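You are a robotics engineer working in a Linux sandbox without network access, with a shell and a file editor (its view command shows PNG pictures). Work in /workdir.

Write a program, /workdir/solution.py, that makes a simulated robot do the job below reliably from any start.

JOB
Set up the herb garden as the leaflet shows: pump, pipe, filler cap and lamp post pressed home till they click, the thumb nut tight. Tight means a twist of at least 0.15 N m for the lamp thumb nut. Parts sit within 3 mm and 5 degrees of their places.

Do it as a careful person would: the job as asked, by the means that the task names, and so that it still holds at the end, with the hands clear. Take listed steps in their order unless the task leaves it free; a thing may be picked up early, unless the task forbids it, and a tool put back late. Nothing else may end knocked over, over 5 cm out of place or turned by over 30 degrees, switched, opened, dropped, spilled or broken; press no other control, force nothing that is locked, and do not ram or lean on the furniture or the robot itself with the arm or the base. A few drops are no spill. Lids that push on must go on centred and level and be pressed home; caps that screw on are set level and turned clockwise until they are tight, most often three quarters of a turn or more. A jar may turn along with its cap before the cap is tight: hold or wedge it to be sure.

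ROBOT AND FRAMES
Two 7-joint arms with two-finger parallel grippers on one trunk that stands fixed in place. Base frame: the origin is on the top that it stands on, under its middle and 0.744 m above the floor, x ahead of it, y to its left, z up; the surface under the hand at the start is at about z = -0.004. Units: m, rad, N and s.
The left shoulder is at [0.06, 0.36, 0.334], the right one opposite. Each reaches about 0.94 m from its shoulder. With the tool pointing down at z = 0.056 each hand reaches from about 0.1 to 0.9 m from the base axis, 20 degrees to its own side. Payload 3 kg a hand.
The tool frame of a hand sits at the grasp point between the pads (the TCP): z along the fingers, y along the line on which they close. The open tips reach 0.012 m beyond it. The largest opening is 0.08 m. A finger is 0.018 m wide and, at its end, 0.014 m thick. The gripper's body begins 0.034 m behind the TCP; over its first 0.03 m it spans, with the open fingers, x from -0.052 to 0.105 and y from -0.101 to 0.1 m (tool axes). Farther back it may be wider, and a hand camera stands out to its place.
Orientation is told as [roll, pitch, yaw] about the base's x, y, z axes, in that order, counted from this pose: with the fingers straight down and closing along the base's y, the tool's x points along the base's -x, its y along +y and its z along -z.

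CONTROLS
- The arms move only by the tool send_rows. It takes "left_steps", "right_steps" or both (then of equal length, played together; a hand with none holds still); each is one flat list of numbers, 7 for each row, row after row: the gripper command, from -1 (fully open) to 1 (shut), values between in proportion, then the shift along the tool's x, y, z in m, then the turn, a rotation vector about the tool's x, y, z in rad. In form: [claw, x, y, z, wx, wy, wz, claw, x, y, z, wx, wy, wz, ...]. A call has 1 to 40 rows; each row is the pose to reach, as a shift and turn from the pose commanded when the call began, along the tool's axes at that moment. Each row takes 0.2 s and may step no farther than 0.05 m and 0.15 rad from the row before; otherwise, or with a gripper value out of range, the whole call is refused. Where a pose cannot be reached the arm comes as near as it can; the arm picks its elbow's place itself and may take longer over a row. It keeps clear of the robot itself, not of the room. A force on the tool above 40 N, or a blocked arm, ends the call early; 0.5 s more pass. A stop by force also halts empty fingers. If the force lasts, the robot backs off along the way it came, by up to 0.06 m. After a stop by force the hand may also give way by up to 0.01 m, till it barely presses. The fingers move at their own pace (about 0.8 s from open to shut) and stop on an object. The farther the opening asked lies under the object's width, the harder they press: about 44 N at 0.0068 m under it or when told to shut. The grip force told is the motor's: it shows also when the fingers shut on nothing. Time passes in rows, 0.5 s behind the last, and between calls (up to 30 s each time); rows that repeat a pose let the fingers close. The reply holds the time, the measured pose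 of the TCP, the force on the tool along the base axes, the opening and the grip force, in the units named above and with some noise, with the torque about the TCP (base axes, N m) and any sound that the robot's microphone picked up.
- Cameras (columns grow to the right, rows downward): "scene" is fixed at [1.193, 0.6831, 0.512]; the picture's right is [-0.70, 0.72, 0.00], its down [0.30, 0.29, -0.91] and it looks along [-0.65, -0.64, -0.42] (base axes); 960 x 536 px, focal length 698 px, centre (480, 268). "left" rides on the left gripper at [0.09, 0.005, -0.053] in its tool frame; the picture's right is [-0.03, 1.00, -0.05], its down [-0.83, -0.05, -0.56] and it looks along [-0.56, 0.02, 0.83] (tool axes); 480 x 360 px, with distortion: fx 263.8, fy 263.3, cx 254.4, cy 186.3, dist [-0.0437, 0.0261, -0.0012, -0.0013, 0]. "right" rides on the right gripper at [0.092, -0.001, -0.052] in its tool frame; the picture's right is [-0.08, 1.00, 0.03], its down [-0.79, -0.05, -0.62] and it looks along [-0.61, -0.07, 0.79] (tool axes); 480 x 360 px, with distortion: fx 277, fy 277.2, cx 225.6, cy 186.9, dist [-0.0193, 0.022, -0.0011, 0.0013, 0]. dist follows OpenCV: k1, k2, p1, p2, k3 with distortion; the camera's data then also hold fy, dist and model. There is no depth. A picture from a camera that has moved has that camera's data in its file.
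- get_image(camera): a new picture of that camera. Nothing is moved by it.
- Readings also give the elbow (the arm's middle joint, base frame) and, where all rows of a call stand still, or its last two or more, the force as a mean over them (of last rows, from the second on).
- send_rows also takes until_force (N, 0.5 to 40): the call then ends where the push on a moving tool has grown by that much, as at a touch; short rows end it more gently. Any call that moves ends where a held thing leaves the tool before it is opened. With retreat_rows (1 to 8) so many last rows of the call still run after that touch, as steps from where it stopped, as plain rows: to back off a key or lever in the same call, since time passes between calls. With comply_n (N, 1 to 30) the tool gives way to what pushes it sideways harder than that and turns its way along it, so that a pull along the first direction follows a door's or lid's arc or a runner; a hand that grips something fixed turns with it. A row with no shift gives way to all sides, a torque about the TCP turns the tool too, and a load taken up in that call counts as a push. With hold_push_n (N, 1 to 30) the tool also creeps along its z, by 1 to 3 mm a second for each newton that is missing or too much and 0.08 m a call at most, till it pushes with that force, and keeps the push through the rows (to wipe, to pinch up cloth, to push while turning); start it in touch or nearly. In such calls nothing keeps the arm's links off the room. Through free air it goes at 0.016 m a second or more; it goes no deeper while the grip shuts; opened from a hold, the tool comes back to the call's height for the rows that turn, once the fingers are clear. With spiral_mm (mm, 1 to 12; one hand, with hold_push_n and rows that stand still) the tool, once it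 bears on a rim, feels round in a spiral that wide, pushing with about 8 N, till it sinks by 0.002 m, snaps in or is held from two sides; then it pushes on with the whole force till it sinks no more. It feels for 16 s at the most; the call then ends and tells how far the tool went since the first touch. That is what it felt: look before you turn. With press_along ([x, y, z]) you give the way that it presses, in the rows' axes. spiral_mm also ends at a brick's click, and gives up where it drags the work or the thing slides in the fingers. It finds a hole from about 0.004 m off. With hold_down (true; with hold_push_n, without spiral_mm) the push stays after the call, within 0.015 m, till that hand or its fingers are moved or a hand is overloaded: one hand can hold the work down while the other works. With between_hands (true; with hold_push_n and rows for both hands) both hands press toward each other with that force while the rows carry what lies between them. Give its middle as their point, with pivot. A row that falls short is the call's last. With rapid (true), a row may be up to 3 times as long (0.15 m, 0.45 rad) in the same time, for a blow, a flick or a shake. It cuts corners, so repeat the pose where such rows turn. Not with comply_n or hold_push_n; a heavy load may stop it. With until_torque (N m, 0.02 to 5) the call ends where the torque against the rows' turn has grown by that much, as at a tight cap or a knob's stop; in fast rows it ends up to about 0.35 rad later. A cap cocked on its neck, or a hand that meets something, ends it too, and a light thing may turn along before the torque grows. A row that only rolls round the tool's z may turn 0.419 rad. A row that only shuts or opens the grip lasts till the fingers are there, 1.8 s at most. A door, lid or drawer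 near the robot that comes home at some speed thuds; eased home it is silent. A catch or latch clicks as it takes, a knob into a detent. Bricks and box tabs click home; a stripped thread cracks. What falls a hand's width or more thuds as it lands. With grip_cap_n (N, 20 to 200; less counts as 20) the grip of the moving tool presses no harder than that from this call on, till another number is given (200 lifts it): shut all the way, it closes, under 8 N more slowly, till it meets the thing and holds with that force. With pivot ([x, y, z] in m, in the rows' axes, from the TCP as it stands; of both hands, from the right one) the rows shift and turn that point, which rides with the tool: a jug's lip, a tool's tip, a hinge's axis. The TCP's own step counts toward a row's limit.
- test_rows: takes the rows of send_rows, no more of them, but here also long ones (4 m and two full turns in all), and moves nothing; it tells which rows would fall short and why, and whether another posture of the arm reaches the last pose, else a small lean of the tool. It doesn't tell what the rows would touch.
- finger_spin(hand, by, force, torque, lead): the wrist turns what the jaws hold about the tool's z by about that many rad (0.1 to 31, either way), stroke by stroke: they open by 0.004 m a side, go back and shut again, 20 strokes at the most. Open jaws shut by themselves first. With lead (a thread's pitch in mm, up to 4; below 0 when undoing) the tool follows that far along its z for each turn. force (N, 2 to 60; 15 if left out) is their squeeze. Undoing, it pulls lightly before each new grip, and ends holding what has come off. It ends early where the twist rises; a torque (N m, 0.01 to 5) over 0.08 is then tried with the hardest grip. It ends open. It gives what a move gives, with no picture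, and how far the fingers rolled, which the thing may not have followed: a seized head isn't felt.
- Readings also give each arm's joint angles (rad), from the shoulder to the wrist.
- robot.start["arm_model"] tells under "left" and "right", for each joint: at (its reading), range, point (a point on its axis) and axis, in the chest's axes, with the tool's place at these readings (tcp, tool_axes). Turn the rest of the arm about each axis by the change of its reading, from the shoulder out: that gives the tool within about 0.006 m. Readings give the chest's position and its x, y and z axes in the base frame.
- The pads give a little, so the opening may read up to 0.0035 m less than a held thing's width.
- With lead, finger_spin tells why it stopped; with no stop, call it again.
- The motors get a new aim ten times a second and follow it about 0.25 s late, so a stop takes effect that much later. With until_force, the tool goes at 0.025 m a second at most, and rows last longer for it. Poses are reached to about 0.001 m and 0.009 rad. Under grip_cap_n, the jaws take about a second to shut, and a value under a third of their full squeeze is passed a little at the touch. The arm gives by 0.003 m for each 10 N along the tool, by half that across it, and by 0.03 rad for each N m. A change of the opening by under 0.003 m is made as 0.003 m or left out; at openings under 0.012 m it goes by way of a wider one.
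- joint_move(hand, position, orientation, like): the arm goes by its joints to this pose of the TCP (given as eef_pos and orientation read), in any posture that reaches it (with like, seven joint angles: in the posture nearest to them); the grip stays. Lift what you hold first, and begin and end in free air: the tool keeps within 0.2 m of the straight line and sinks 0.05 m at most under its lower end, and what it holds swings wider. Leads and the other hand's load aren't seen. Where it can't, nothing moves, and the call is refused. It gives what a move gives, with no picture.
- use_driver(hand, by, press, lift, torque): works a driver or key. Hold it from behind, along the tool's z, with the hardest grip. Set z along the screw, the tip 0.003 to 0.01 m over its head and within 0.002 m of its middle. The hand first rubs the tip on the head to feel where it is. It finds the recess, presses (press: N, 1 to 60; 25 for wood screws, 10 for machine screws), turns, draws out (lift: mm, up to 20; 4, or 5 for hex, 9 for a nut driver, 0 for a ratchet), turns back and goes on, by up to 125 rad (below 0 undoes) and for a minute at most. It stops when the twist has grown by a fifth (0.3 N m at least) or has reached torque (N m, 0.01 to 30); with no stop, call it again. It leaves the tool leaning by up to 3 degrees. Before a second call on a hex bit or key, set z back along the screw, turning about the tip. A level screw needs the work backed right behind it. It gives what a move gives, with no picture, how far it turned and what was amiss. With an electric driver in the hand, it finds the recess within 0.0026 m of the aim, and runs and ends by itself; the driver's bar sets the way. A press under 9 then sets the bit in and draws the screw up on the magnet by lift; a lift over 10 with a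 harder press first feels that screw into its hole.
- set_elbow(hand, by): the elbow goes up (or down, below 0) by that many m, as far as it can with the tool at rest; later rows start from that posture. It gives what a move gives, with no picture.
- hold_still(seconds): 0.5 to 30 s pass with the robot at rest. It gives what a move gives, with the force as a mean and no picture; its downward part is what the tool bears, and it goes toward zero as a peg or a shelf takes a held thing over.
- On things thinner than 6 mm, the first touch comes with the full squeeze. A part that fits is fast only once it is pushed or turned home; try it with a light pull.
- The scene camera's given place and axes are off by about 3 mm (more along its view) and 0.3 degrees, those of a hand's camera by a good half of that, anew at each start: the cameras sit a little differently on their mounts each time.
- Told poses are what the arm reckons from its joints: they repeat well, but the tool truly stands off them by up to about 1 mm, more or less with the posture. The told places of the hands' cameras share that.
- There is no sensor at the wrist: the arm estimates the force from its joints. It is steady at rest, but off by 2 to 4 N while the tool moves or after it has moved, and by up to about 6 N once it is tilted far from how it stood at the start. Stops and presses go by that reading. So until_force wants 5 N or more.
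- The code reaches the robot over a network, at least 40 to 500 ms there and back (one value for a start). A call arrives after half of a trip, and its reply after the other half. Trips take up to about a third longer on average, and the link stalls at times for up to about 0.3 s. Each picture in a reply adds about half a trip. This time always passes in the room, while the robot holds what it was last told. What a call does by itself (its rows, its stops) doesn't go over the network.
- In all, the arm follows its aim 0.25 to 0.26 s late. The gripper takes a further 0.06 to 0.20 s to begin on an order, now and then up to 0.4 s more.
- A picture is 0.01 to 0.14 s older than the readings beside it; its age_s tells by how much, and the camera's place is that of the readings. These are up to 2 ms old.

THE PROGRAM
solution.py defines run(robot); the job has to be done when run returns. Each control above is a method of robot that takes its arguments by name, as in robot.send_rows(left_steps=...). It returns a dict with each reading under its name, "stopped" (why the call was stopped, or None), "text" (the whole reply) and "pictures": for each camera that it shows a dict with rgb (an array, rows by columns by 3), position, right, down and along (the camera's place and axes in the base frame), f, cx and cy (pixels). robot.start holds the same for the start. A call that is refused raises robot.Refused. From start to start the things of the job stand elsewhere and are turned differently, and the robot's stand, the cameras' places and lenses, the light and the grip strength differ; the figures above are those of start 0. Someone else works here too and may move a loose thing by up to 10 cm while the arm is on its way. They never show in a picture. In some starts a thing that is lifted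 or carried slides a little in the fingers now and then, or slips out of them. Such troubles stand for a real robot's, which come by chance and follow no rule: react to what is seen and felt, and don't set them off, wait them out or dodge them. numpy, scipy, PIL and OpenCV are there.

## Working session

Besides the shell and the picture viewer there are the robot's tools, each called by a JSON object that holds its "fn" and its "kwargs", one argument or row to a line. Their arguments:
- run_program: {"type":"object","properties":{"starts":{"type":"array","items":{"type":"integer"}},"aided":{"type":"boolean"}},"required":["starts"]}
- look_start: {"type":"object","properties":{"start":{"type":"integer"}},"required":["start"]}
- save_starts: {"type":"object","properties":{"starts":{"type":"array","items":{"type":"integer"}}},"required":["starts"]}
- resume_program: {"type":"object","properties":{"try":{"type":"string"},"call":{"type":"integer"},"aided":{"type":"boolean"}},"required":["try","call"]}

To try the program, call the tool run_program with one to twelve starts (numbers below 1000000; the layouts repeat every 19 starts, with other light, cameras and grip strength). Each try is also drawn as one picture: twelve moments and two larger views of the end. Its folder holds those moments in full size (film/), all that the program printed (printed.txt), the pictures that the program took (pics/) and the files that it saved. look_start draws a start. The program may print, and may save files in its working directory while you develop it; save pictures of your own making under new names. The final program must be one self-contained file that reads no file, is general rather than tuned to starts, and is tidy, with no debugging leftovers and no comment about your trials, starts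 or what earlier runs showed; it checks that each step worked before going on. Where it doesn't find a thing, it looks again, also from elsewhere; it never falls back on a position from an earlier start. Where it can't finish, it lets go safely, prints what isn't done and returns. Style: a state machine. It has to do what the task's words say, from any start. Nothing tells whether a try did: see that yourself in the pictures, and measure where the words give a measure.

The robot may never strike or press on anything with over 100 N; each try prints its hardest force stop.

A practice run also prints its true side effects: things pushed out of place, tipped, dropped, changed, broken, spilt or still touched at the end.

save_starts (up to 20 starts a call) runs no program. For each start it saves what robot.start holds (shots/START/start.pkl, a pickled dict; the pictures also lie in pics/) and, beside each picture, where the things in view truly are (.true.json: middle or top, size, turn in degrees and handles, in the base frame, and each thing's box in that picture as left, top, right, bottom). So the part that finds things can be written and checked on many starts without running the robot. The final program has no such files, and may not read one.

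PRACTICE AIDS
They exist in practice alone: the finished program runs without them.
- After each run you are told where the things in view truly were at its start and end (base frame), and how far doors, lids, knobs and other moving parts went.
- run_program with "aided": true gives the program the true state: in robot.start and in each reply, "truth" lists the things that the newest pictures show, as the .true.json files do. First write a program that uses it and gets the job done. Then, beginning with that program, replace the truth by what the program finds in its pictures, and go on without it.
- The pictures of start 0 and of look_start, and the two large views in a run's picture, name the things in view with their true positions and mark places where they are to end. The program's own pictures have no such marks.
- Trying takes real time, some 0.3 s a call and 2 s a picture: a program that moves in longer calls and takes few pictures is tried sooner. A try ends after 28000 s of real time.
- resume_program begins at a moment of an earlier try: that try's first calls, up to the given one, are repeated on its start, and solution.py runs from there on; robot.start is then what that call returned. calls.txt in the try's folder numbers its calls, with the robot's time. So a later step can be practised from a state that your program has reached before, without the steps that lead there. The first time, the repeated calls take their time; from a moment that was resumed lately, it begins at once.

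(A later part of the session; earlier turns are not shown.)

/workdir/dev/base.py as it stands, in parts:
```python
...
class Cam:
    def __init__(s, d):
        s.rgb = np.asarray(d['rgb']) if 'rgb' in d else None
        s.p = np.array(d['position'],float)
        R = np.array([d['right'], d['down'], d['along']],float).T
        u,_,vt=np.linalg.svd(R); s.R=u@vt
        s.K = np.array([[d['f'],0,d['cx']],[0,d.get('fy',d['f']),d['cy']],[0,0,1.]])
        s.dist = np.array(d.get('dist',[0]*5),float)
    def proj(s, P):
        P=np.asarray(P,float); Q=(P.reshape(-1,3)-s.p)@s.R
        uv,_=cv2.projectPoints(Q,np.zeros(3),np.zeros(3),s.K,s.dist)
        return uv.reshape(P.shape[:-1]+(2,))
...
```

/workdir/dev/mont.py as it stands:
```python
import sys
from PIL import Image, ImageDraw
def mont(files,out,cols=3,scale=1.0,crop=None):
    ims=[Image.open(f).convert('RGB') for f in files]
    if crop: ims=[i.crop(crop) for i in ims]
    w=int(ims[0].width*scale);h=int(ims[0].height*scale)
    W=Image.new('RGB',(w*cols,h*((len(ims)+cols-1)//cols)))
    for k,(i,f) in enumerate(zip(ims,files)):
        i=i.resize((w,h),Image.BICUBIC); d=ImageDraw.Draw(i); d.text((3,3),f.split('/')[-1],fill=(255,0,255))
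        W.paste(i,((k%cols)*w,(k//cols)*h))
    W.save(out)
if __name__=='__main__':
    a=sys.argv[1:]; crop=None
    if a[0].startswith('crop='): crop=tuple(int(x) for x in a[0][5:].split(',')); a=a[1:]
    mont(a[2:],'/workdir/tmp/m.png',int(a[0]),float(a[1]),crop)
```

{"fn": "run_program", "kwargs": {
  "starts": [12,13,14,15,16,17,18],
  "aided": true
}}

```text
start 12: the program ran to its end; ended at 9 s after 13 calls; force stops 0; side effects: none; picture: runs/006_start12/film.png
truly, at the start (base frame, m): herb garden tank middle [0.446, -0.133, 0.034], turned 88.0 degrees; planting deck middle [0.532, -0.523, 0.012], turned -11.0 degrees; net pot middle [0.669, -0.233, 0.022], turned 77.0 degrees; seed plug middle [0.666, -0.369, 0.027]; sprouting dome middle [0.661, -0.027, 0.016], turned -51.0 degrees; net pot middle [0.659, -0.161, 0.022], turned 132.0 degrees; seed plug middle [0.607, -0.37, 0.027]; sprouting dome middle [0.594, -0.436, 0.016], turned -47.0 degrees; net pot middle [0.529, -0.416, 0.022], turned 126.0 degrees; seed plug middle [0.495, 0.123, 0.028]; sprouting dome middle [0.68, -0.097, 0.016], turned 69.0 degrees; net pot middle [0.673, -0.436, 0.022], turned 10.0 degrees; seed plug middle [0.335, -0.357, 0.023]; sprouting dome middle [0.353, -0.448, 0.012], turned 75.0 degrees; water gauge middle [0.543, -0.354, 0.035], turned -166.0 degrees; grow lamp middle [0.509, 0.24, 0.008], turned 173.0 degrees
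truly, at the end (base frame, m): herb garden tank middle [0.446, -0.133, 0.034], turned 88.0 degrees; planting deck middle [0.532, -0.523, 0.012], turned -11.0 degrees; net pot middle [0.669, -0.233, 0.022], turned 77.0 degrees; seed plug middle [0.666, -0.369, 0.027]; sprouting dome middle [0.661, -0.027, 0.016], turned -51.0 degrees; net pot middle [0.659, -0.161, 0.022], turned 132.0 degrees; seed plug middle [0.607, -0.37, 0.027]; sprouting dome middle [0.594, -0.436, 0.016], turned -47.0 degrees; net pot middle [0.529, -0.416, 0.022], turned 126.0 degrees; seed plug middle [0.495, 0.123, 0.028]; sprouting dome middle [0.68, -0.097, 0.016], turned 69.0 degrees; net pot middle [0.673, -0.436, 0.022], turned 10.0 degrees; seed plug middle [0.335, -0.357, 0.023]; sprouting dome middle [0.353, -0.448, 0.012], turned 75.0 degrees; water gauge middle [0.543, -0.354, 0.035], turned -166.0 degrees; grow lamp middle [0.509, 0.24, 0.008], turned 173.0 degrees
19.74270725250244

start 13: the program ran to its end; ended at 8 s after 13 calls; force stops 0; side effects: none; picture: runs/006_start13/film.png
truly, at the start (base frame, m): herb garden tank middle [0.49, 0.034, 0.038], turned -78.0 degrees; planting deck middle [0.67, -0.324, 0.017], turned 11.0 degrees; net pot middle [0.59, 0.454, 0.027], turned 147.0 degrees; seed plug middle [0.68, 0.3, 0.032]; sprouting dome middle [0.794, -0.186, 0.021], turned -129.0 degrees; net pot middle [0.674, 0.027, 0.028], turned -153.0 degrees; seed plug middle [0.665, -0.17, 0.032]; sprouting dome middle [0.639, 0.17, 0.022], turned 141.0 degrees; net pot middle [0.62, -0.221, 0.027], turned 152.0 degrees; seed plug middle [0.617, -0.152, 0.032]; sprouting dome middle [0.708, -0.029, 0.022], turned 65.0 degrees; net pot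 middle [0.705, -0.204, 0.027], turned 24.0 degrees; seed plug middle [0.442, -0.168, 0.028]; sprouting dome middle [0.453, -0.336, 0.017], turned -161.0 degrees; water gauge middle [0.775, -0.132, 0.039], turned 29.0 degrees; grow lamp middle [0.462, 0.377, 0.013], turned -167.0 degrees
truly, at the end (base frame, m): herb garden tank middle [0.49, 0.034, 0.038], turned -78.0 degrees; planting deck middle [0.67, -0.324, 0.017], turned 11.0 degrees; net pot middle [0.59, 0.454, 0.027], turned 147.0 degrees; seed plug middle [0.68, 0.3, 0.032]; sprouting dome middle [0.794, -0.186, 0.021], turned -129.0 degrees; net pot middle [0.674, 0.027, 0.028], turned -153.0 degrees; seed plug middle [0.665, -0.17, 0.032]; sprouting dome middle [0.639, 0.17, 0.022], turned 141.0 degrees; net pot middle [0.62, -0.221, 0.027], turned 152.0 degrees; seed plug middle [0.617, -0.152, 0.032]; sprouting dome middle [0.708, -0.029, 0.022], turned 65.0 degrees; net pot middle [0.705, -0.204, 0.027], turned 24.0 degrees; seed plug middle [0.442, -0.168, 0.028]; sprouting dome middle [0.453, -0.336, 0.017], turned -161.0 degrees; water gauge middle [0.775, -0.132, 0.039], turned 29.0 degrees; grow lamp middle [0.462, 0.377, 0.013], turned -167.0 degrees
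17.909717321395874

start 14: the program ran to its end; ended at 8 s after 13 calls; force stops 0; side effects: none; picture: runs/006_start14/film.png
truly, at the start (base frame, m): herb garden tank middle [0.504, -0.056, 0.039], turned 83.0 degrees; planting deck middle [0.6, -0.437, 0.016], turned 0.0 degrees; net pot middle [0.688, -0.1, 0.027], turned -49.0 degrees; seed plug middle [0.69, -0.255, 0.032]; sprouting dome middle [0.719, -0.31, 0.021], turned -81.0 degrees; net pot middle [0.555, -0.332, 0.027], turned -48.0 degrees; seed plug middle [0.622, -0.269, 0.032]; sprouting dome middle [0.667, -0.008, 0.021], turned -140.0 degrees; net pot middle [0.707, 0.313, 0.027], turned -131.0 degrees; seed plug middle [0.733, 0.242, 0.032]; sprouting dome middle [0.687, -0.168, 0.021], turned -5.0 degrees; net pot middle [0.472, -0.306, 0.027], turned -151.0 degrees; seed plug middle [0.455, -0.216, 0.038]; sprouting dome middle [0.677, 0.053, 0.021], turned -73.0 degrees; water gauge middle [0.525, -0.252, 0.04], turned -41.0 degrees; grow lamp middle [0.539, 0.305, 0.012], turned -180.0 degrees
truly, at the end (base frame, m): herb garden tank middle [0.504, -0.056, 0.039], turned 83.0 degrees; planting deck middle [0.6, -0.437, 0.016], turned 0.0 degrees; net pot middle [0.688, -0.1, 0.027], turned -49.0 degrees; seed plug middle [0.69, -0.255, 0.032]; sprouting dome middle [0.719, -0.31, 0.021], turned -81.0 degrees; net pot middle [0.555, -0.332, 0.027], turned -48.0 degrees; seed plug middle [0.622, -0.269, 0.032]; sprouting dome middle [0.667, -0.008, 0.021], turned -140.0 degrees; net pot middle [0.707, 0.313, 0.027], turned -131.0 degrees; seed plug middle [0.733, 0.242, 0.032]; sprouting dome middle [0.687, -0.168, 0.021], turned -5.0 degrees; net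 pot middle [0.472, -0.306, 0.027], turned -151.0 degrees; seed plug middle [0.455, -0.216, 0.038]; sprouting dome middle [0.677, 0.053, 0.021], turned -73.0 degrees; water gauge middle [0.525, -0.252, 0.04], turned -41.0 degrees; grow lamp middle [0.539, 0.305, 0.012], turned -180.0 degrees
20.369698524475098

start 15: the program ran to its end; ended at 12 s after 13 calls; force stops 0; side effects: none; picture: runs/006_start15/film.png
truly, at the start (base frame, m): herb garden tank middle [0.488, 0.015, 0.039], turned 99.0 degrees; planting deck middle [0.658, -0.329, 0.016], turned 11.0 degrees; net pot middle [0.686, -0.223, 0.027], turned 8.0 degrees; seed plug middle [0.725, -0.148, 0.032]; sprouting dome middle [0.744, -0.201, 0.02], turned -75.0 degrees; net pot middle [0.668, 0.041, 0.027], turned 6.0 degrees; seed plug middle [0.625, 0.284, 0.032]; sprouting dome middle [0.672, -0.032, 0.02], turned -99.0 degrees; net pot middle [0.652, 0.11, 0.027], turned -70.0 degrees; seed plug middle [0.607, -0.164, 0.032]; sprouting dome middle [0.612, -0.221, 0.02], turned 136.0 degrees; net pot middle [0.611, 0.177, 0.027], turned -17.0 degrees; seed plug middle [0.498, -0.18, 0.032]; sprouting dome middle [0.452, -0.274, 0.016], turned 137.0 degrees; water gauge middle [0.644, -0.149, 0.04], turned 156.0 degrees; grow lamp middle [0.433, 0.39, 0.012], turned -46.0 degrees
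truly, at the end (base frame, m): herb garden tank middle [0.488, 0.015, 0.039], turned 99.0 degrees; planting deck middle [0.658, -0.329, 0.016], turned 11.0 degrees; net pot middle [0.686, -0.223, 0.027], turned 8.0 degrees; seed plug middle [0.725, -0.148, 0.032]; sprouting dome middle [0.744, -0.201, 0.02], turned -75.0 degrees; net pot middle [0.668, 0.041, 0.027], turned 6.0 degrees; seed plug middle [0.625, 0.284, 0.032]; sprouting dome middle [0.672, -0.032, 0.02], turned -99.0 degrees; net pot middle [0.652, 0.11, 0.027], turned -70.0 degrees; seed plug middle [0.607, -0.164, 0.032]; sprouting dome middle [0.612, -0.221, 0.02], turned 136.0 degrees; net pot middle [0.611, 0.177, 0.027], turned -17.0 degrees; seed plug middle [0.498, -0.18, 0.032]; sprouting dome middle [0.452, -0.274, 0.016], turned 137.0 degrees; water gauge middle [0.644, -0.149, 0.04], turned 156.0 degrees; grow lamp middle [0.433, 0.39, 0.012], turned -46.0 degrees
19.565808534622192

start 16: the program ran to its end; ended at 14 s after 13 calls; force stops 0; side effects: none; picture: runs/006_start16/film.png
truly, at the start (base frame, m): herb garden tank middle [0.411, -0.02, 0.03], turned 74.0 degrees; planting deck middle [0.425, -0.405, 0.009], turned -12.0 degrees; net pot middle [0.554, -0.163, 0.02], turned -177.0 degrees; seed plug middle [0.588, -0.278, 0.024]; sprouting dome middle [0.597, -0.334, 0.013], turned 143.0 degrees; net pot middle [0.449, -0.299, 0.019], turned 121.0 degrees; seed plug middle [0.525, -0.261, 0.024]; sprouting dome middle [0.618, -0.055, 0.014], turned -51.0 degrees; net pot middle [0.611, 0.328, 0.019], turned -171.0 degrees; seed plug middle [0.428, -0.242, 0.024]; sprouting dome middle [0.584, -0.101, 0.014], turned 149.0 degrees; net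 pot middle [0.635, 0.001, 0.02], turned -153.0 degrees; seed plug middle [0.303, -0.221, 0.02]; sprouting dome middle [0.275, -0.297, 0.01], turned -15.0 degrees; water gauge middle [0.747, 0.185, 0.027], turned 133.0 degrees; grow lamp middle [0.539, 0.231, 0.006], turned -110.0 degrees
truly, at the end (base frame, m): herb garden tank middle [0.411, -0.02, 0.03], turned 74.0 degrees; planting deck middle [0.425, -0.405, 0.009], turned -12.0 degrees; net pot middle [0.554, -0.163, 0.02], turned -177.0 degrees; seed plug middle [0.588, -0.278, 0.024]; sprouting dome middle [0.597, -0.334, 0.013], turned 143.0 degrees; net pot middle [0.449, -0.299, 0.019], turned 121.0 degrees; seed plug middle [0.525, -0.261, 0.024]; sprouting dome middle [0.618, -0.055, 0.014], turned -51.0 degrees; net pot middle [0.611, 0.328, 0.019], turned -171.0 degrees; seed plug middle [0.428, -0.242, 0.024]; sprouting dome middle [0.584, -0.101, 0.014], turned 149.0 degrees; net pot middle [0.635, 0.001, 0.02], turned -153.0 degrees; seed plug middle [0.303, -0.221, 0.02]; sprouting dome middle [0.275, -0.297, 0.01], turned -15.0 degrees; water gauge middle [0.747, 0.185, 0.027], turned 133.0 degrees; grow lamp middle [0.539, 0.231, 0.006], turned -110.0 degrees
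22.487798929214478

start 17: the program ran to its end; ended at 10 s after 13 calls; force stops 0; side effects: none; picture: runs/006_start17/film.png
truly, at the start (base frame, m): herb garden tank middle [0.474, -0.003, 0.04], turned 87.0 degrees; planting deck middle [0.477, -0.381, 0.016], turned -11.0 degrees; net pot middle [0.456, -0.262, 0.028], turned -162.0 degrees; seed plug middle [0.644, -0.253, 0.033]; sprouting dome middle [0.596, -0.238, 0.021], turned 19.0 degrees; net pot middle [0.658, -0.117, 0.028], turned 52.0 degrees; seed plug middle [0.611, -0.305, 0.033]; sprouting dome middle [0.531, -0.276, 0.021], turned -45.0 degrees; net pot middle [0.393, -0.247, 0.028], turned 137.0 degrees; seed plug middle [0.69, 0.184, 0.033]; sprouting dome middle [0.675, 0.031, 0.021], turned 170.0 degrees; net pot middle [0.686, 0.095, 0.028], turned 63.0 degrees; seed plug middle [0.295, -0.183, 0.029]; sprouting dome middle [0.675, -0.056, 0.021], turned -17.0 degrees; water gauge middle [0.548, -0.216, 0.041], turned 59.0 degrees; grow lamp middle [0.512, 0.357, 0.013], turned 175.0 degrees
truly, at the end (base frame, m): herb garden tank middle [0.474, -0.003, 0.04], turned 87.0 degrees; planting deck middle [0.477, -0.381, 0.016], turned -11.0 degrees; net pot middle [0.456, -0.262, 0.028], turned -162.0 degrees; seed plug middle [0.644, -0.253, 0.033]; sprouting dome middle [0.596, -0.238, 0.021], turned 19.0 degrees; net pot middle [0.658, -0.117, 0.028], turned 52.0 degrees; seed plug middle [0.611, -0.305, 0.033]; sprouting dome middle [0.531, -0.276, 0.021], turned -45.0 degrees; net pot middle [0.393, -0.247, 0.028], turned 137.0 degrees; seed plug middle [0.69, 0.184, 0.033]; sprouting dome middle [0.675, 0.031, 0.021], turned 170.0 degrees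; net pot middle [0.686, 0.095, 0.028], turned 63.0 degrees; seed plug middle [0.295, -0.183, 0.029]; sprouting dome middle [0.675, -0.056, 0.021], turned -17.0 degrees; water gauge middle [0.548, -0.216, 0.041], turned 59.0 degrees; grow lamp middle [0.512, 0.357, 0.013], turned 175.0 degrees
21.016119956970215

start 18: the program ran to its end; ended at 10 s after 13 calls; force stops 0; side effects: none; picture: runs/006_start18/film.png
truly, at the start (base frame, m): herb garden tank middle [0.55, -0.021, 0.037], turned -86.0 degrees; planting deck middle [0.669, -0.418, 0.015], turned 14.0 degrees; net pot middle [0.722, -0.098, 0.026], turned -45.0 degrees; seed plug middle [0.739, -0.233, 0.031]; sprouting dome middle [0.746, -0.297, 0.02], turned 28.0 degrees; net pot middle [0.679, -0.019, 0.026], turned -8.0 degrees; seed plug middle [0.683, -0.228, 0.031]; sprouting dome middle [0.65, 0.377, 0.02], turned 168.0 degrees; net pot middle [0.574, -0.338, 0.026], turned 128.0 degrees; seed plug middle [0.575, -0.265, 0.031]; sprouting dome middle [0.515, -0.348, 0.02], turned 131.0 degrees; net pot middle [0.648, 0.114, 0.026], turned 160.0 degrees; seed plug middle [0.43, -0.16, 0.027]; sprouting dome middle [0.69, 0.057, 0.02], turned 66.0 degrees; water gauge middle [0.675, 0.284, 0.038], turned -7.0 degrees; grow lamp middle [0.473, 0.359, 0.012], turned -52.0 degrees
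truly, at the end (base frame, m): herb garden tank middle [0.55, -0.021, 0.037], turned -86.0 degrees; planting deck middle [0.669, -0.418, 0.015], turned 14.0 degrees; net pot middle [0.722, -0.098, 0.026], turned -45.0 degrees; seed plug middle [0.739, -0.233, 0.031]; sprouting dome middle [0.746, -0.297, 0.02], turned 28.0 degrees; net pot middle [0.679, -0.019, 0.026], turned -8.0 degrees; seed plug middle [0.683, -0.228, 0.031]; sprouting dome middle [0.65, 0.377, 0.02], turned 168.0 degrees; net pot middle [0.574, -0.338, 0.026], turned 128.0 degrees; seed plug middle [0.575, -0.265, 0.031]; sprouting dome middle [0.515, -0.348, 0.02], turned 131.0 degrees; net pot middle [0.648, 0.114, 0.026], turned 160.0 degrees; seed plug middle [0.43, -0.16, 0.027]; sprouting dome middle [0.69, 0.057, 0.02], turned 66.0 degrees; water gauge middle [0.675, 0.284, 0.038], turned -7.0 degrees; grow lamp middle [0.473, 0.359, 0.012], turned -52.0 degrees
24.702000379562378
```

```bash
cd /workdir; ls -l --time-style=full-iso runs/006*/views.pkl | awk '{print $7,$9}'; python3 dev/mont.py 4 1 $(ls runs/006_start14/pics/*{left,right}.png | grep -v 000_) $(ls runs/006_start18/pics/*{left,right}.png | grep -v 000_)
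```

```text
17:16:06.040505529 runs/006_start12/views.pkl
17:16:39.704506760 runs/006_start13/views.pkl
17:16:02.474401172 runs/006_start14/views.pkl
17:16:48.006395018 runs/006_start15/views.pkl
17:16:47.433451333 runs/006_start16/views.pkl
17:16:08.636505624 runs/006_start17/views.pkl
17:16:01.324505357 runs/006_start18/views.pkl
```

View /workdir/tmp/m.png

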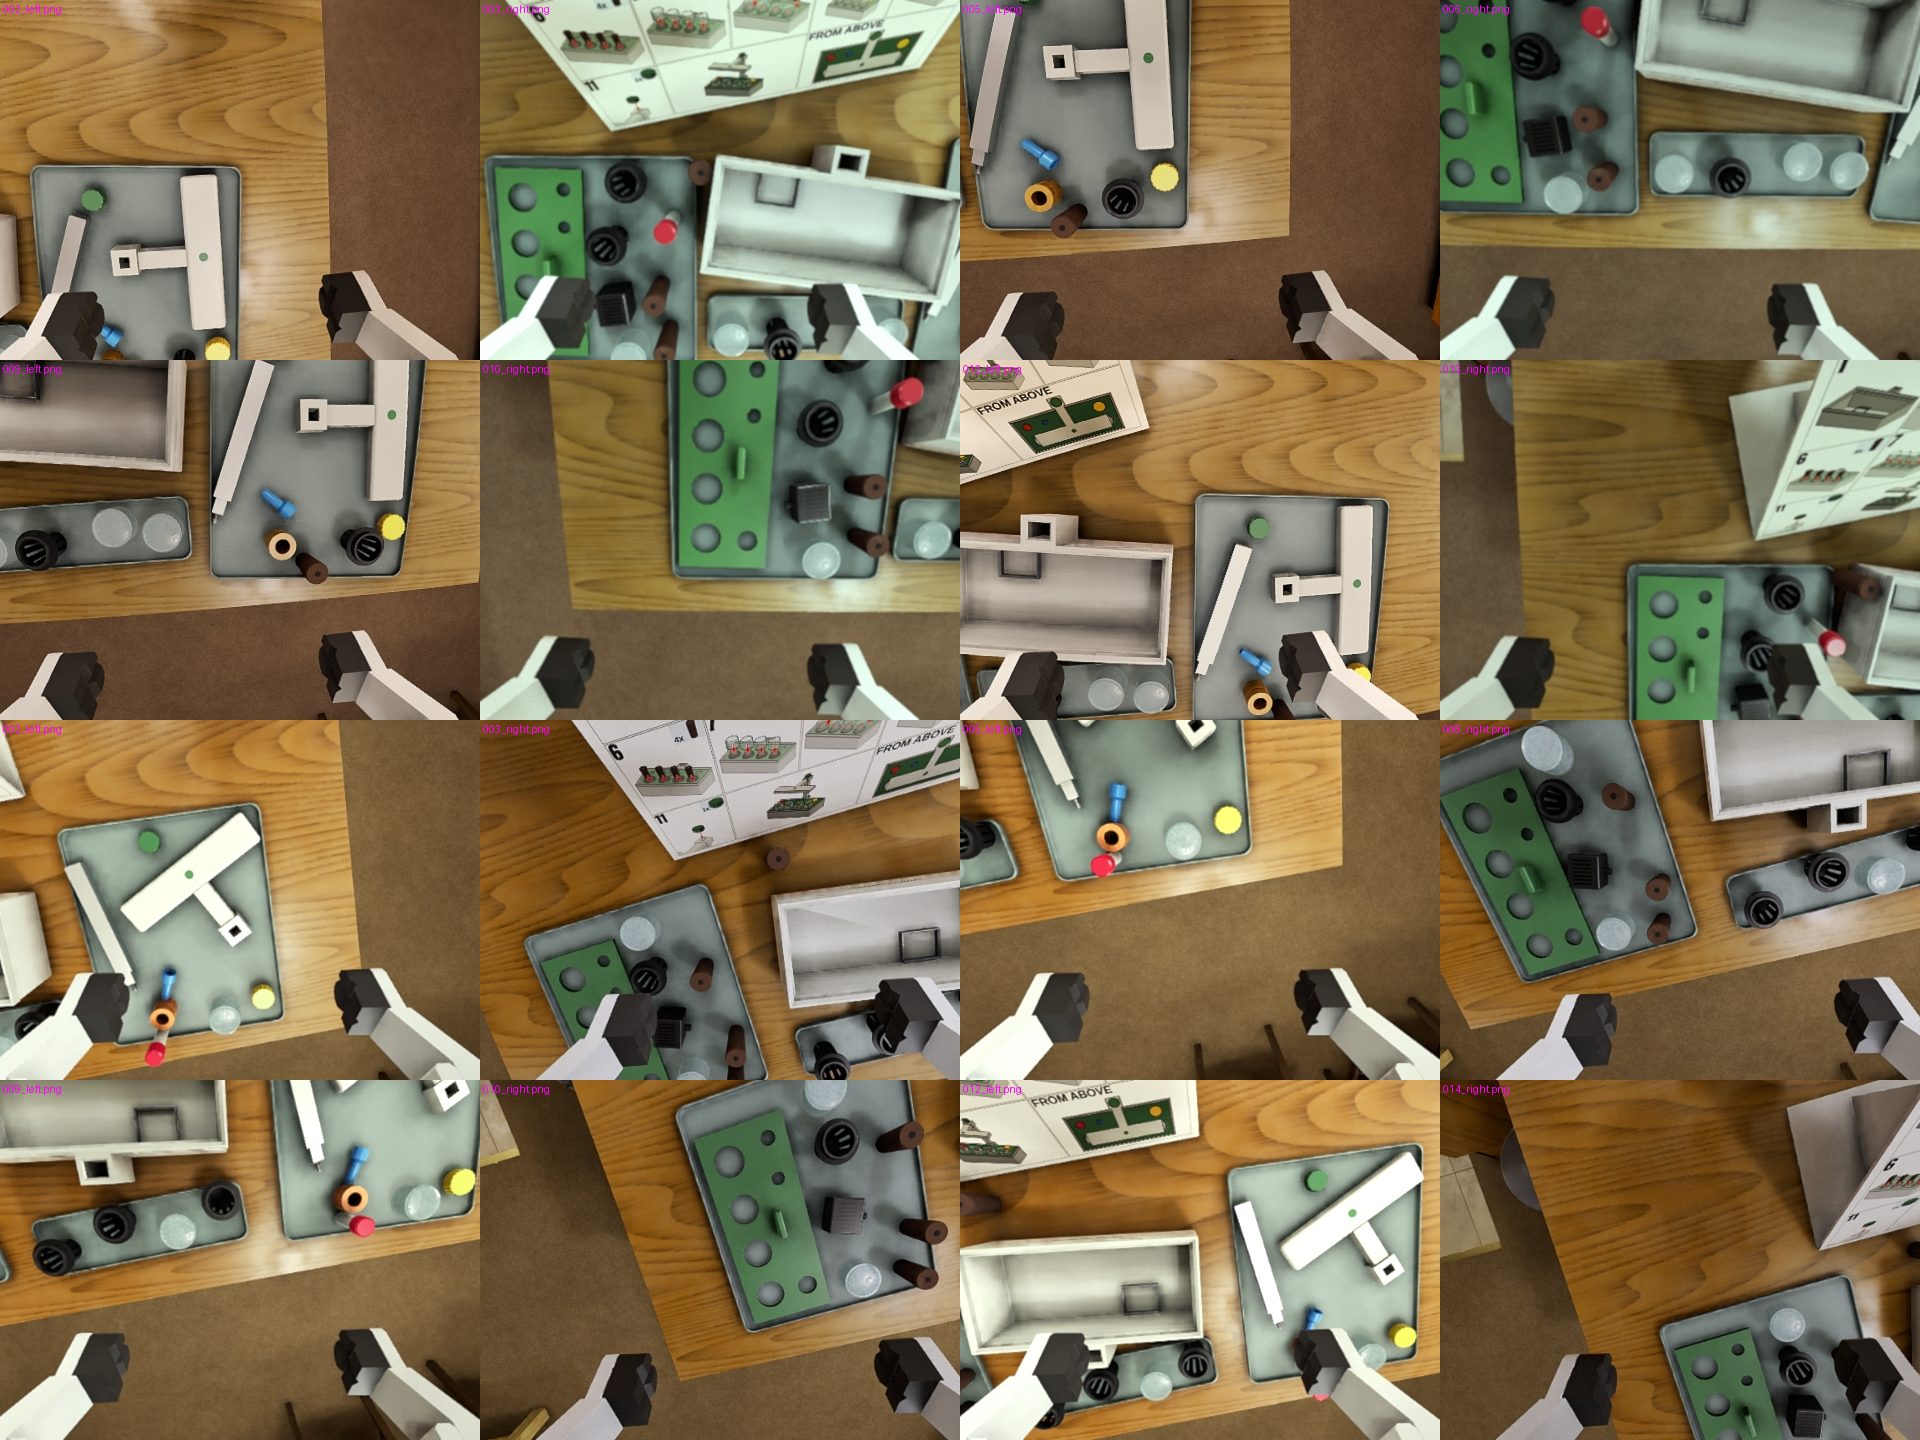

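```bash
cd /workdir
cat > dev/ortho.py <<'EOF'
import sys; sys.path.insert(0,'/workdir/dev')
from base import *
from PIL import Image
V=pickle.load(open('/workdir/runs/004_start0/views.pkl','rb'))
def ortho(i,o,ex,ey,hx,hy,k,s=1.05,grid=10):
    c=Cam(V[i]['pic']); xs=np.arange(-hx*k,hx*k+1)/k; ys=np.arange(hy*k,-hy*k-1,-1)/k
    P=np.array(o)+(xs[None,:,None]*np.array(ex)+ys[:,None,None]*np.array(ey))*s/1000
    uv=c.proj(P).astype(np.float32); im=cv2.remap(c.rgb,uv[...,0],uv[...,1],cv2.INTER_CUBIC)
    for x in range(-(hx//grid)*grid,hx+1,grid):
        for y in range(-(hy//grid)*grid,hy+1,grid):
            cv2.circle(im,(int((x+hx)*k),int((hy-y)*k)),2 if x%50==0 and y%50==0 else 1,(255,0,0) if x and y else (0,0,255),-1)
    return im
def ax(d): a=np.radians(d); return [np.cos(a),np.sin(a),0],[-np.sin(a),np.cos(a),0]
if __name__=='__main__':
    a=ortho(35,[.446,.039,.08],*ax(-81),150,90,3)
    b=ortho(35,[.446,.039,.008],*ax(-81),150,90,3)
    c=ortho(44,[.511,-.349,.005],*ax(2),150,90,3)
    d=ortho(28,[.501,.406,.018],*ax(177),150,90,3)
    Image.fromarray(np.vstack([np.hstack([a,b]),np.hstack([c,d])])).save('/workdir/tmp/m.png')
EOF
python3 dev/ortho.py
```

```text
(no output)
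```

View /workdir/tmp/m.png

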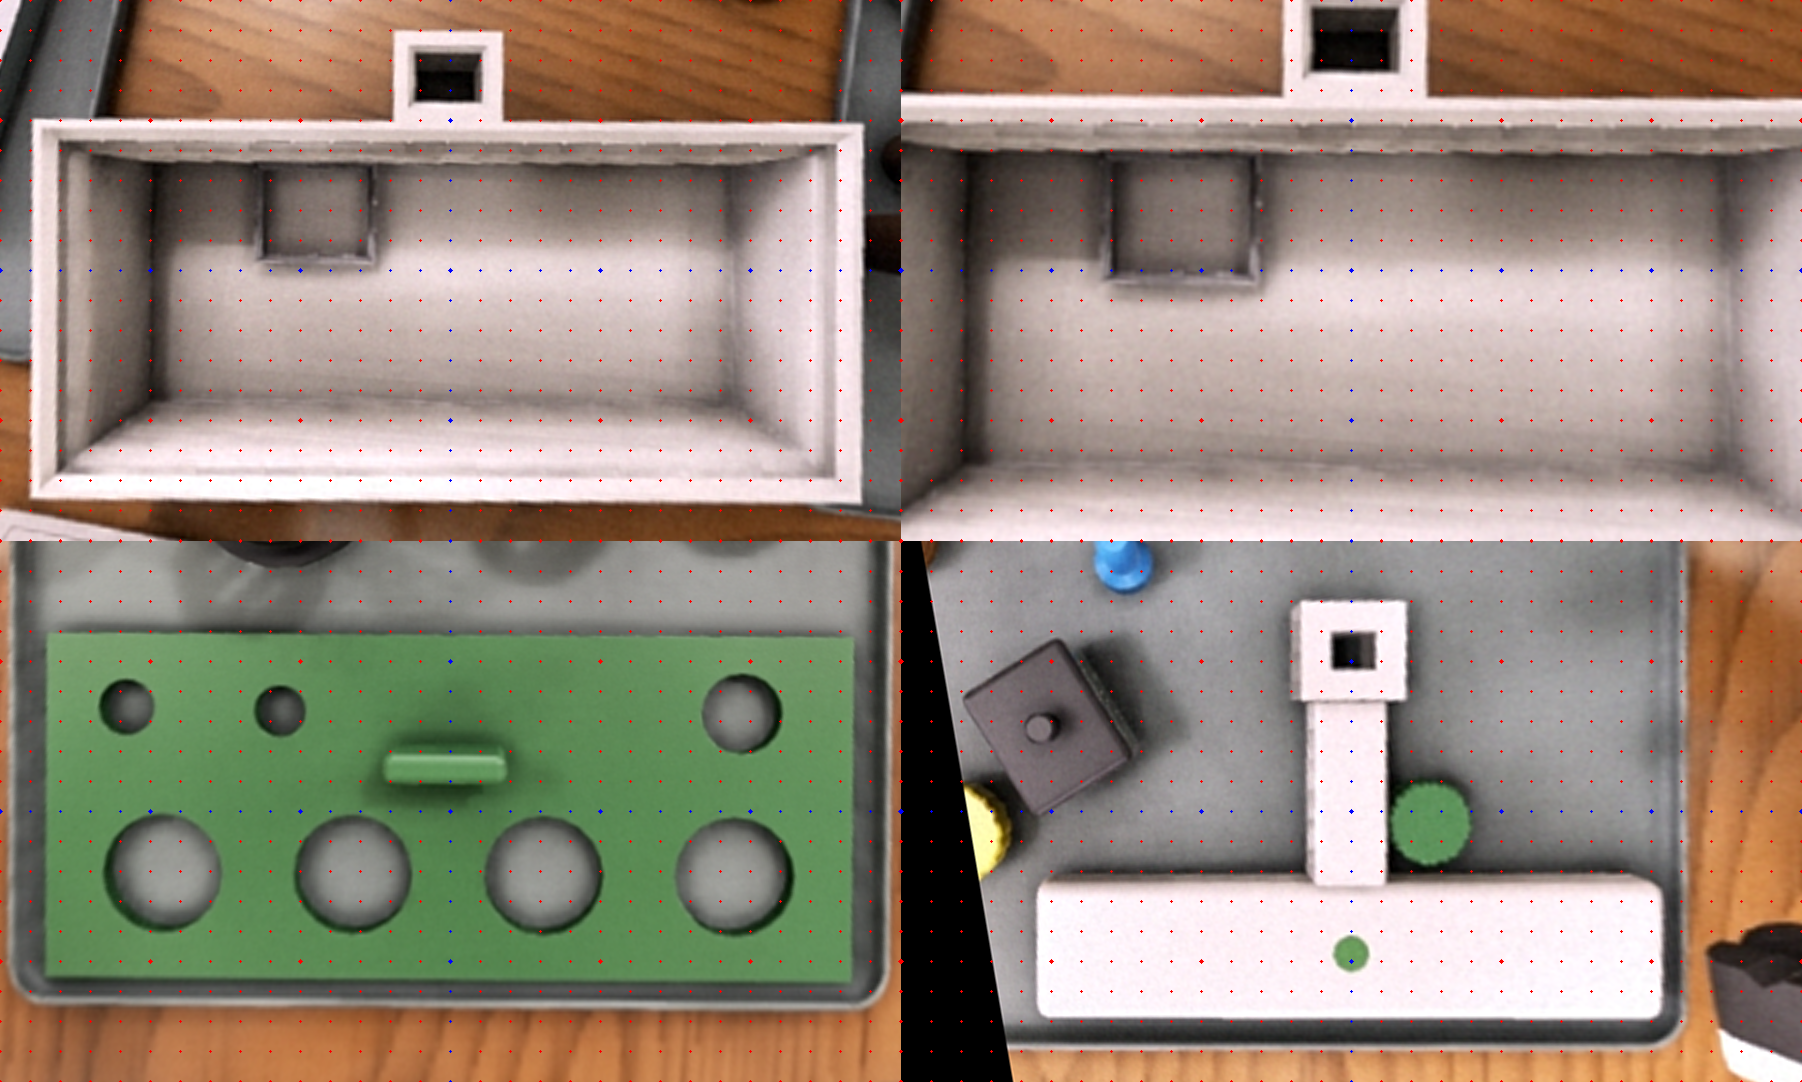

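```bash
cd /workdir; mkdir -p src; cat > src/a_geometry.py <<'EOF'
"""Sets up the herb garden with two arms, in the order of its leaflet.

The parts are found by fitting 3-D edge models to the pictures of the hand
cameras. A state machine then takes each part through: find, pick, stand it
upright (by passing it to the other hand), fit, check.
"""
import itertools
import math

import cv2
import numpy as np
from scipy import fft
from scipy.spatial.transform import Rotation

MM = 0.001
EX, EY, EZ = np.eye(3)
FINGERS_DOWN = np.diag([-1.0, 1.0, -1.0])
SIDES = ("left", "right")


# --------------------------------------------------------------------------
# Geometry
# --------------------------------------------------------------------------

def norm(v):
    return float(np.linalg.norm(v))


def unit(v):
    return v / np.maximum(np.linalg.norm(v, axis=-1, keepdims=True), 1e-12)


def wrap(angle, period=2 * math.pi):
    return (angle + period / 2) % period - period / 2


def rot(vector):
    return cv2.Rodrigues(np.array(vector, float))[0]


def rotvec(matrix):
    return Rotation.from_matrix(matrix).as_rotvec()


def between(a, b):
    """The shortest rotation that takes direction a to direction b."""
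    axis = np.cross(a, b)
    return rot(unit(axis) * math.atan2(norm(axis), np.dot(a, b)))


def downward(yaw, pitch=0.0):
    """Tool axes with the fingers down; pitch swings the camera toward the vertical."""
    return rot(EZ * yaw) @ rot(EY * pitch) @ FINGERS_DOWN


def ramp(x, zero, one):
    return np.clip((x - zero) / (one - zero), 0.0, 1.0)


class Pose:
    """A rigid placement: position p and axes R."""

    def __init__(self, p=(0, 0, 0), R=np.eye(3)):
        self.p, self.R = np.array(p, float), np.array(R, float)

    def __matmul__(self, other):
        return Pose(self.R @ other.p + self.p, self.R @ other.R)

    def inv(self):
        return Pose(-self.R.T @ self.p, self.R.T)

    def out(self, points):
        return np.asarray(points) @ self.R.T + self.p

    def into(self, points):
        return (np.asarray(points) - self.p) @ self.R

    def shifted(self, by):
        return Pose(self.p + by, self.R)

    def back(self, distance):
        """Drawn back along its own z axis."""
        return self.shifted(-distance * self.R[:, 2])

    def turned(self, R, about):
        return Pose(R @ (self.p - about) + about, R @ self.R)

    def towards(self, other, share):
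        return Pose(self.p + share * (other.p - self.p),
                    self.R @ rot(share * rotvec(self.R.T @ other.R)))

    def angle_to(self, other):
        return math.acos(np.clip((np.trace(self.R.T @ other.R) - 1) / 2, -1, 1))

    @property
    def yaw(self):
        return math.atan2(-self.R[0, 1], self.R[1, 1])

    @property
    def tilt(self):
        return math.acos(np.clip(self.R[2, 2], -1, 1))


class Shape:
    """The model of a part, in mm at nominal size: edges, convex solids and colour spots."""

    def __init__(self):
        self.points = np.zeros((0, 3))
        self.tangents = np.zeros((0, 3))
        self.skin = np.zeros((0, 3))
        self.cones, self.solids, self.spots = [], [], []

    def _edge(self, points, tangents):
        self.points = np.vstack([self.points, points])
        self.tangents = np.vstack([self.tangents, tangents])

    def line(self, a, b):
        a, b = np.array(a, float), np.array(b, float)
        n = int(np.clip(norm(b - a) / 2.0, 2, 40))
        share = (np.arange(n) + 1.0) / (n + 1)
        self._edge(a + share[:, None] * (b - a), np.tile(unit(b - a), (n, 1)))

    def rect(self, x, y, hx, hy, z):
        corners = [(x + i * hx, y + j * hy, z) for i, j in ((-1, -1), (1, -1), (1, 1), (-1, 1))]
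        for a, b in zip(corners, corners[1:] + corners[:1]):
            self.line(a, b)

    def ring(self, r, z, x=0.0, y=0.0):
        spokes = circle(int(np.clip(3 * r, 14, 44)))
        self._edge(r * spokes + (x, y, z), np.cross(EZ, spokes))

    def box(self, x, y, hx, hy, z0, z1, edges="top foot sides", rounding=0.0):
        inset = 0.3 * rounding
        ex, ey = hx - inset, hy - inset
        if "top" in edges:
            self.rect(x, y, ex, ey, z1 - inset)
        if "foot" in edges:
            self.rect(x, y, ex, ey, z0 + inset)
        if "sides" in edges:
            for i, j in itertools.product((-1, 1), repeat=2):
                self.line((x + i * ex, y + j * ey, z0), (x + i * ex, y + j * ey, z1))
        low, high = np.array([x - hx, y - hy, z0]), np.array([x + hx, y + hy, z1])
        self.solids.append((np.vstack([np.eye(3), -np.eye(3)]), np.r_[high, -low] - inset))
        spacing = max(3.5, norm(high - low) / 60)
        axes = [np.linspace(a, b, int((b - a) / spacing) + 2) for a, b in zip(low, high)]
        grid = np.stack(np.meshgrid(*axes), -1).reshape(-1, 3)
        self.skin = np.vstack([self.skin, grid[((grid == low) | (grid == high)).any(1)]])

    def cone(self, r0, z0, r1, z1, edges="top foot sides"):
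        if "top" in edges:
            self.ring(r1, z1)
        if "foot" in edges:
            self.ring(r0, z0)
        if "sides" in edges:
            self.cones.append((r0, z0, r1, z1))
        slope = (r1 - r0) / (z1 - z0)
        normals = circle(16) / math.cos(math.pi / 16) - slope * EZ
        self.solids.append((np.vstack([normals, EZ, -EZ]),
                            np.r_[np.full(16, r0 - slope * z0), z1, -z0]))
        rings = [(r0 + slope * (z - z0), z) for z in np.linspace(z0, z1, int((z1 - z0) / 4) + 2)]
        rings.append((r1 / 2, z1))
        self.skin = np.vstack([self.skin] + [r * circle(int(2 * r) + 4) + z * EZ for r, z in rings])

    def paint(self, colour, points):
        self.spots.append((colour, np.array(points, float)))

    def outline(self, eye):
        """Edge points and their tangents, with the round sides as seen from the eye."""
        points, tangents = [self.points], [self.tangents]
        reach, bearing = math.hypot(eye[0], eye[1]), math.atan2(eye[1], eye[0])
        for r0, z0, r1, z1 in self.cones:
            at_eye = r0 + (r1 - r0) * (eye[2] - z0) / (z1 - z0)
            if abs(at_eye) >= reach:
                continue
            n = int(np.clip((z1 - z0) / 2.0, 2, 16))
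            share = (np.arange(n)[:, None] + 0.5) / n
            for sign in (-1, 1):
                angle = bearing + sign * math.acos(at_eye / reach)
                spoke = np.array([math.cos(angle), math.sin(angle), 0.0])
                a, b = r0 * spoke + z0 * EZ, r1 * spoke + z1 * EZ
                points.append(a + share * (b - a))
                tangents.append(np.tile(unit(b - a), (n, 1)))
        return np.vstack(points), np.vstack(tangents)

    def hides(self, eye, points, grow):
        """Which points lie behind the solids, each grown by so many mm."""
        hidden = np.zeros(len(points), bool)
        rays = points - eye
        for normals, offsets in self.solids:
            gap = offsets + grow - normals @ eye
            rate = rays @ normals.T
            rate[rate == 0] = 1e-9
            hit = gap / rate
            enter = np.where(rate < 0, hit, 0.0).max(1)
            leave = np.where(rate > 0, hit, 1.0).min(1)
            hidden |= np.maximum(enter, 0.0) < np.minimum(leave, 1.0)
        return hidden


def circle(n):
    angles = np.arange(n) * 2 * math.pi / n
    return np.c_[np.cos(angles), np.sin(angles), np.zeros(n)]


def patch(xs, ys, zs):
    return list(itertools.product(xs, ys, zs))


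class Thing:
    """A shape at a pose; size is its scale against the nominal model."""

    def __init__(self, kind, pose, size, shape=None):
        self.kind, self.pose, self.size = kind, pose, size
        self.shape = shape or SHAPES[kind]
        self.score = 0.0

    def at(self, pose):
        return Thing(self.kind, pose, self.size, self.shape)

    def out(self, points):
        return self.pose.out(np.asarray(points, float) * (MM * self.size))

    def into(self, points):
        return self.pose.into(points) / (MM * self.size)

    def skin(self):
        return self.out(self.shape.skin)

    @property
    def middle(self):
        return self.out((self.shape.skin.min(0) + self.shape.skin.max(0)) / 2)

    def hides(self, eye, points, grow):
        return self.shape.hides(self.into(eye), self.into(points), grow)


EOF
cat > src/c_vision.py <<'EOF'
# --------------------------------------------------------------------------
# Pictures and model fitting
# --------------------------------------------------------------------------

class View:
    """A picture with its camera, its colour gradients and the things that block it."""

    def __init__(self, picture):
        self.rgb = np.ascontiguousarray(picture["rgb"], np.uint8)
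        self.pose = camera_pose(picture)
        self.focal = np.array([picture["f"], picture.get("fy", picture["f"])], float)
        self.centre = np.array([picture["cx"], picture["cy"]], float)
        self.dist = np.array(picture.get("dist", np.zeros(5)), float)
        self.blockers = []
        self.white = np.ones(3, np.float32)
        self._colours = {}
        smooth = cv2.GaussianBlur(self.rgb.astype(np.float32), (0, 0), 0.7)
        self.gx = cv2.Scharr(smooth, cv2.CV_32F, 1, 0) / 32
        self.gy = cv2.Scharr(smooth, cv2.CV_32F, 0, 1) / 32

    def project(self, points):
        local = self.pose.into(points)
        depth = np.maximum(local[..., 2], 1e-3)
        x, y = np.clip(local[..., 0] / depth, -2, 2), np.clip(local[..., 1] / depth, -2, 2)
        k1, k2, p1, p2, k3 = self.dist
        r2 = x * x + y * y
        radial = 1 + np.minimum(r2, 2) * (k1 + np.minimum(r2, 2) * (k2 + np.minimum(r2, 2) * k3))
        u = x * radial + 2 * p1 * x * y + p2 * (r2 + 2 * x * x)
        v = y * radial + p1 * (r2 + 2 * y * y) + 2 * p2 * x * y
        return np.stack([u, v], -1) * self.focal + self.centre

    def inside(self, pixels, border=3):
        rows, columns = self.rgb.shape[:2]
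        return ((pixels >= border) & (pixels <= (columns - 1 - border, rows - 1 - border))).all(-1)

    def sees(self, points, owner=None, others=()):
        """Which points are in the picture and not behind something."""
        seen = self.inside(self.project(points))
        eye = self.pose.p
        for thing in ([owner] if owner else []) + self.blockers + list(others):
            if not seen.any():
                break
            seen[seen] = ~thing.hides(eye, points[seen], -0.3 if thing is owner else 0.8)
        return seen

    def edges_of(self, thing, others=()):
        """The thing's visible edge samples: model points, pixels and unit normals."""
        local, tangents = thing.shape.outline(thing.into(self.pose.p))
        seen = self.sees(thing.out(local), thing, others)
        local, tangents = local[seen], tangents[seen]
        pixels = self.project(thing.out(local))
        along = unit(self.project(thing.out(local + 0.1 * tangents)) - pixels)
        return local, pixels, np.c_[-along[:, 1], along[:, 0]]

    def edge_profile(self, pixels, normals, offsets):
        """Strength of the edges that run square to the normals, at offsets along them."""
        where = pixels[:, None] + offsets[None, :, None] * normals[:, None]
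        gx, gy = sample(self.gx, where), sample(self.gy, where)
        nx, ny = normals[:, None, :1], normals[:, None, 1:]
        across = ((gx * nx + gy * ny) ** 2).mean(-1)
        along = ((gy * nx - gx * ny) ** 2).mean(-1)
        return np.sqrt(across), ramp(across / (across + along + 1e-6), 0.75, 0.93)

    def match_edges(self, pixels, normals, reach):
        """The offset of the best edge along each normal, and the trust in it."""
        step = 0.5
        offsets = np.arange(-reach - step, reach + 1.1 * step, step)
        strength, aligned = self.edge_profile(pixels, normals, offsets)
        before, here, after = strength[:, :-2], strength[:, 1:-1], strength[:, 2:]
        merit = ((here >= before) & (here > after)) * aligned[:, 1:-1] * here / (here + 14.0)
        best = (merit * np.exp(-0.5 * (offsets[1:-1] / reach) ** 2)).argmax(1)
        at = np.arange(len(pixels)), best
        bend = np.minimum(before[at] - 2 * here[at] + after[at], -1e-6)
        fine = np.clip(0.5 * (before[at] - after[at]) / bend, -0.5, 0.5)
        return offsets[1:-1][best] + step * fine, merit[at] * (here[at] > 1.5)

    def colour(self, name):
        """How well each pixel fits a named colour, from 0 to 1."""
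        if name not in self._colours:
            rgb = cv2.GaussianBlur(self.rgb, (0, 0), 1.0).astype(np.float32) / (255 * self.white)
            hue, saturation, value = cv2.split(cv2.cvtColor(rgb, cv2.COLOR_RGB2HSV))
            (centre, spread), (s0, s1), (v0, v1) = COLOURS[name]
            fit = ramp(np.abs(wrap(hue - centre, 360)), spread + 12, spread)
            fit *= ramp(saturation, s0 - 0.1, s0) * ramp(saturation, s1 + 0.12, s1)
            fit *= ramp(value, v0 - 0.12, v0) * ramp(value, v1 + 0.12, v1)
            self._colours[name] = fit.astype(np.float32)
        return self._colours[name]


def camera_pose(picture):
    u, _, vt = np.linalg.svd(np.array([picture["right"], picture["down"], picture["along"]]).T)
    return Pose(picture["position"], u @ vt)


def sample(image, where):
    return cv2.remap(image, where.astype(np.float32), None, cv2.INTER_LINEAR,
                     borderMode=cv2.BORDER_REPLICATE)


EOF
cat > dev/env.py <<'EOF'
import glob,pickle,sys,json,time
from PIL import Image
for _f in sorted(glob.glob('/workdir/src/*.py')):
    exec(compile(open(_f).read(),_f,'exec'),globals())
np.set_printoptions(precision=4,suppress=True,linewidth=160)
def draw(view,things,k=3,crop=None,others=(),size=None):
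    im=cv2.resize(view.rgb,None,fx=k,fy=k,interpolation=cv2.INTER_CUBIC); allp=[]
    for t in things:
        l,p,n=view.edges_of(t,[o for o in others if o is not t]); allp.append(p)
        for q in p: cv2.circle(im,tuple(np.round(((q+.5)*k-.5)*4).astype(int).tolist()),4,(255,0,255),-1,cv2.LINE_AA,2)
    if size:
        p=np.vstack(allp); c=((p.min(0)+p.max(0))/2*k) if len(p) else np.array([240,180])*k
        if crop is not None: c=view.project(np.array(crop))*k
        im=cv2.getRectSubPix(im,size,(float(int(c[0]))+.5,float(int(c[1]))+.5))
    return im
def sheet(ims,cols,out='/workdir/tmp/m.png'):
    h=max(i.shape[0] for i in ims);w=max(i.shape[1] for i in ims)
    W=np.zeros((h*((len(ims)+cols-1)//cols),w*cols,3),np.uint8)
    for k,i in enumerate(ims): W[(k//cols)*h:(k//cols)*h+i.shape[0],(k%cols)*w:(k%cols)*w+i.shape[1]]=i
    Image.fromarray(W).save(out)
EOF
python3 - <<'EOF'
import sys; sys.path.insert(0,'/workdir/dev')
from env import *
V=pickle.load(open('/workdir/runs/004_start0/views.pkl','rb'))
ims=[]
for side in SIDES:
    A=np.array([v['pic']['rgb'] for v in V if v['side']==side]).astype(float)
    m=(255*(A.mean(0)/255)**0.7).astype(np.uint8)
    ims.append(cv2.resize(m[240:],None,fx=4,fy=4,interpolation=cv2.INTER_CUBIC))
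sheet(ims,1)
EOF
```

```text
(no output)
```

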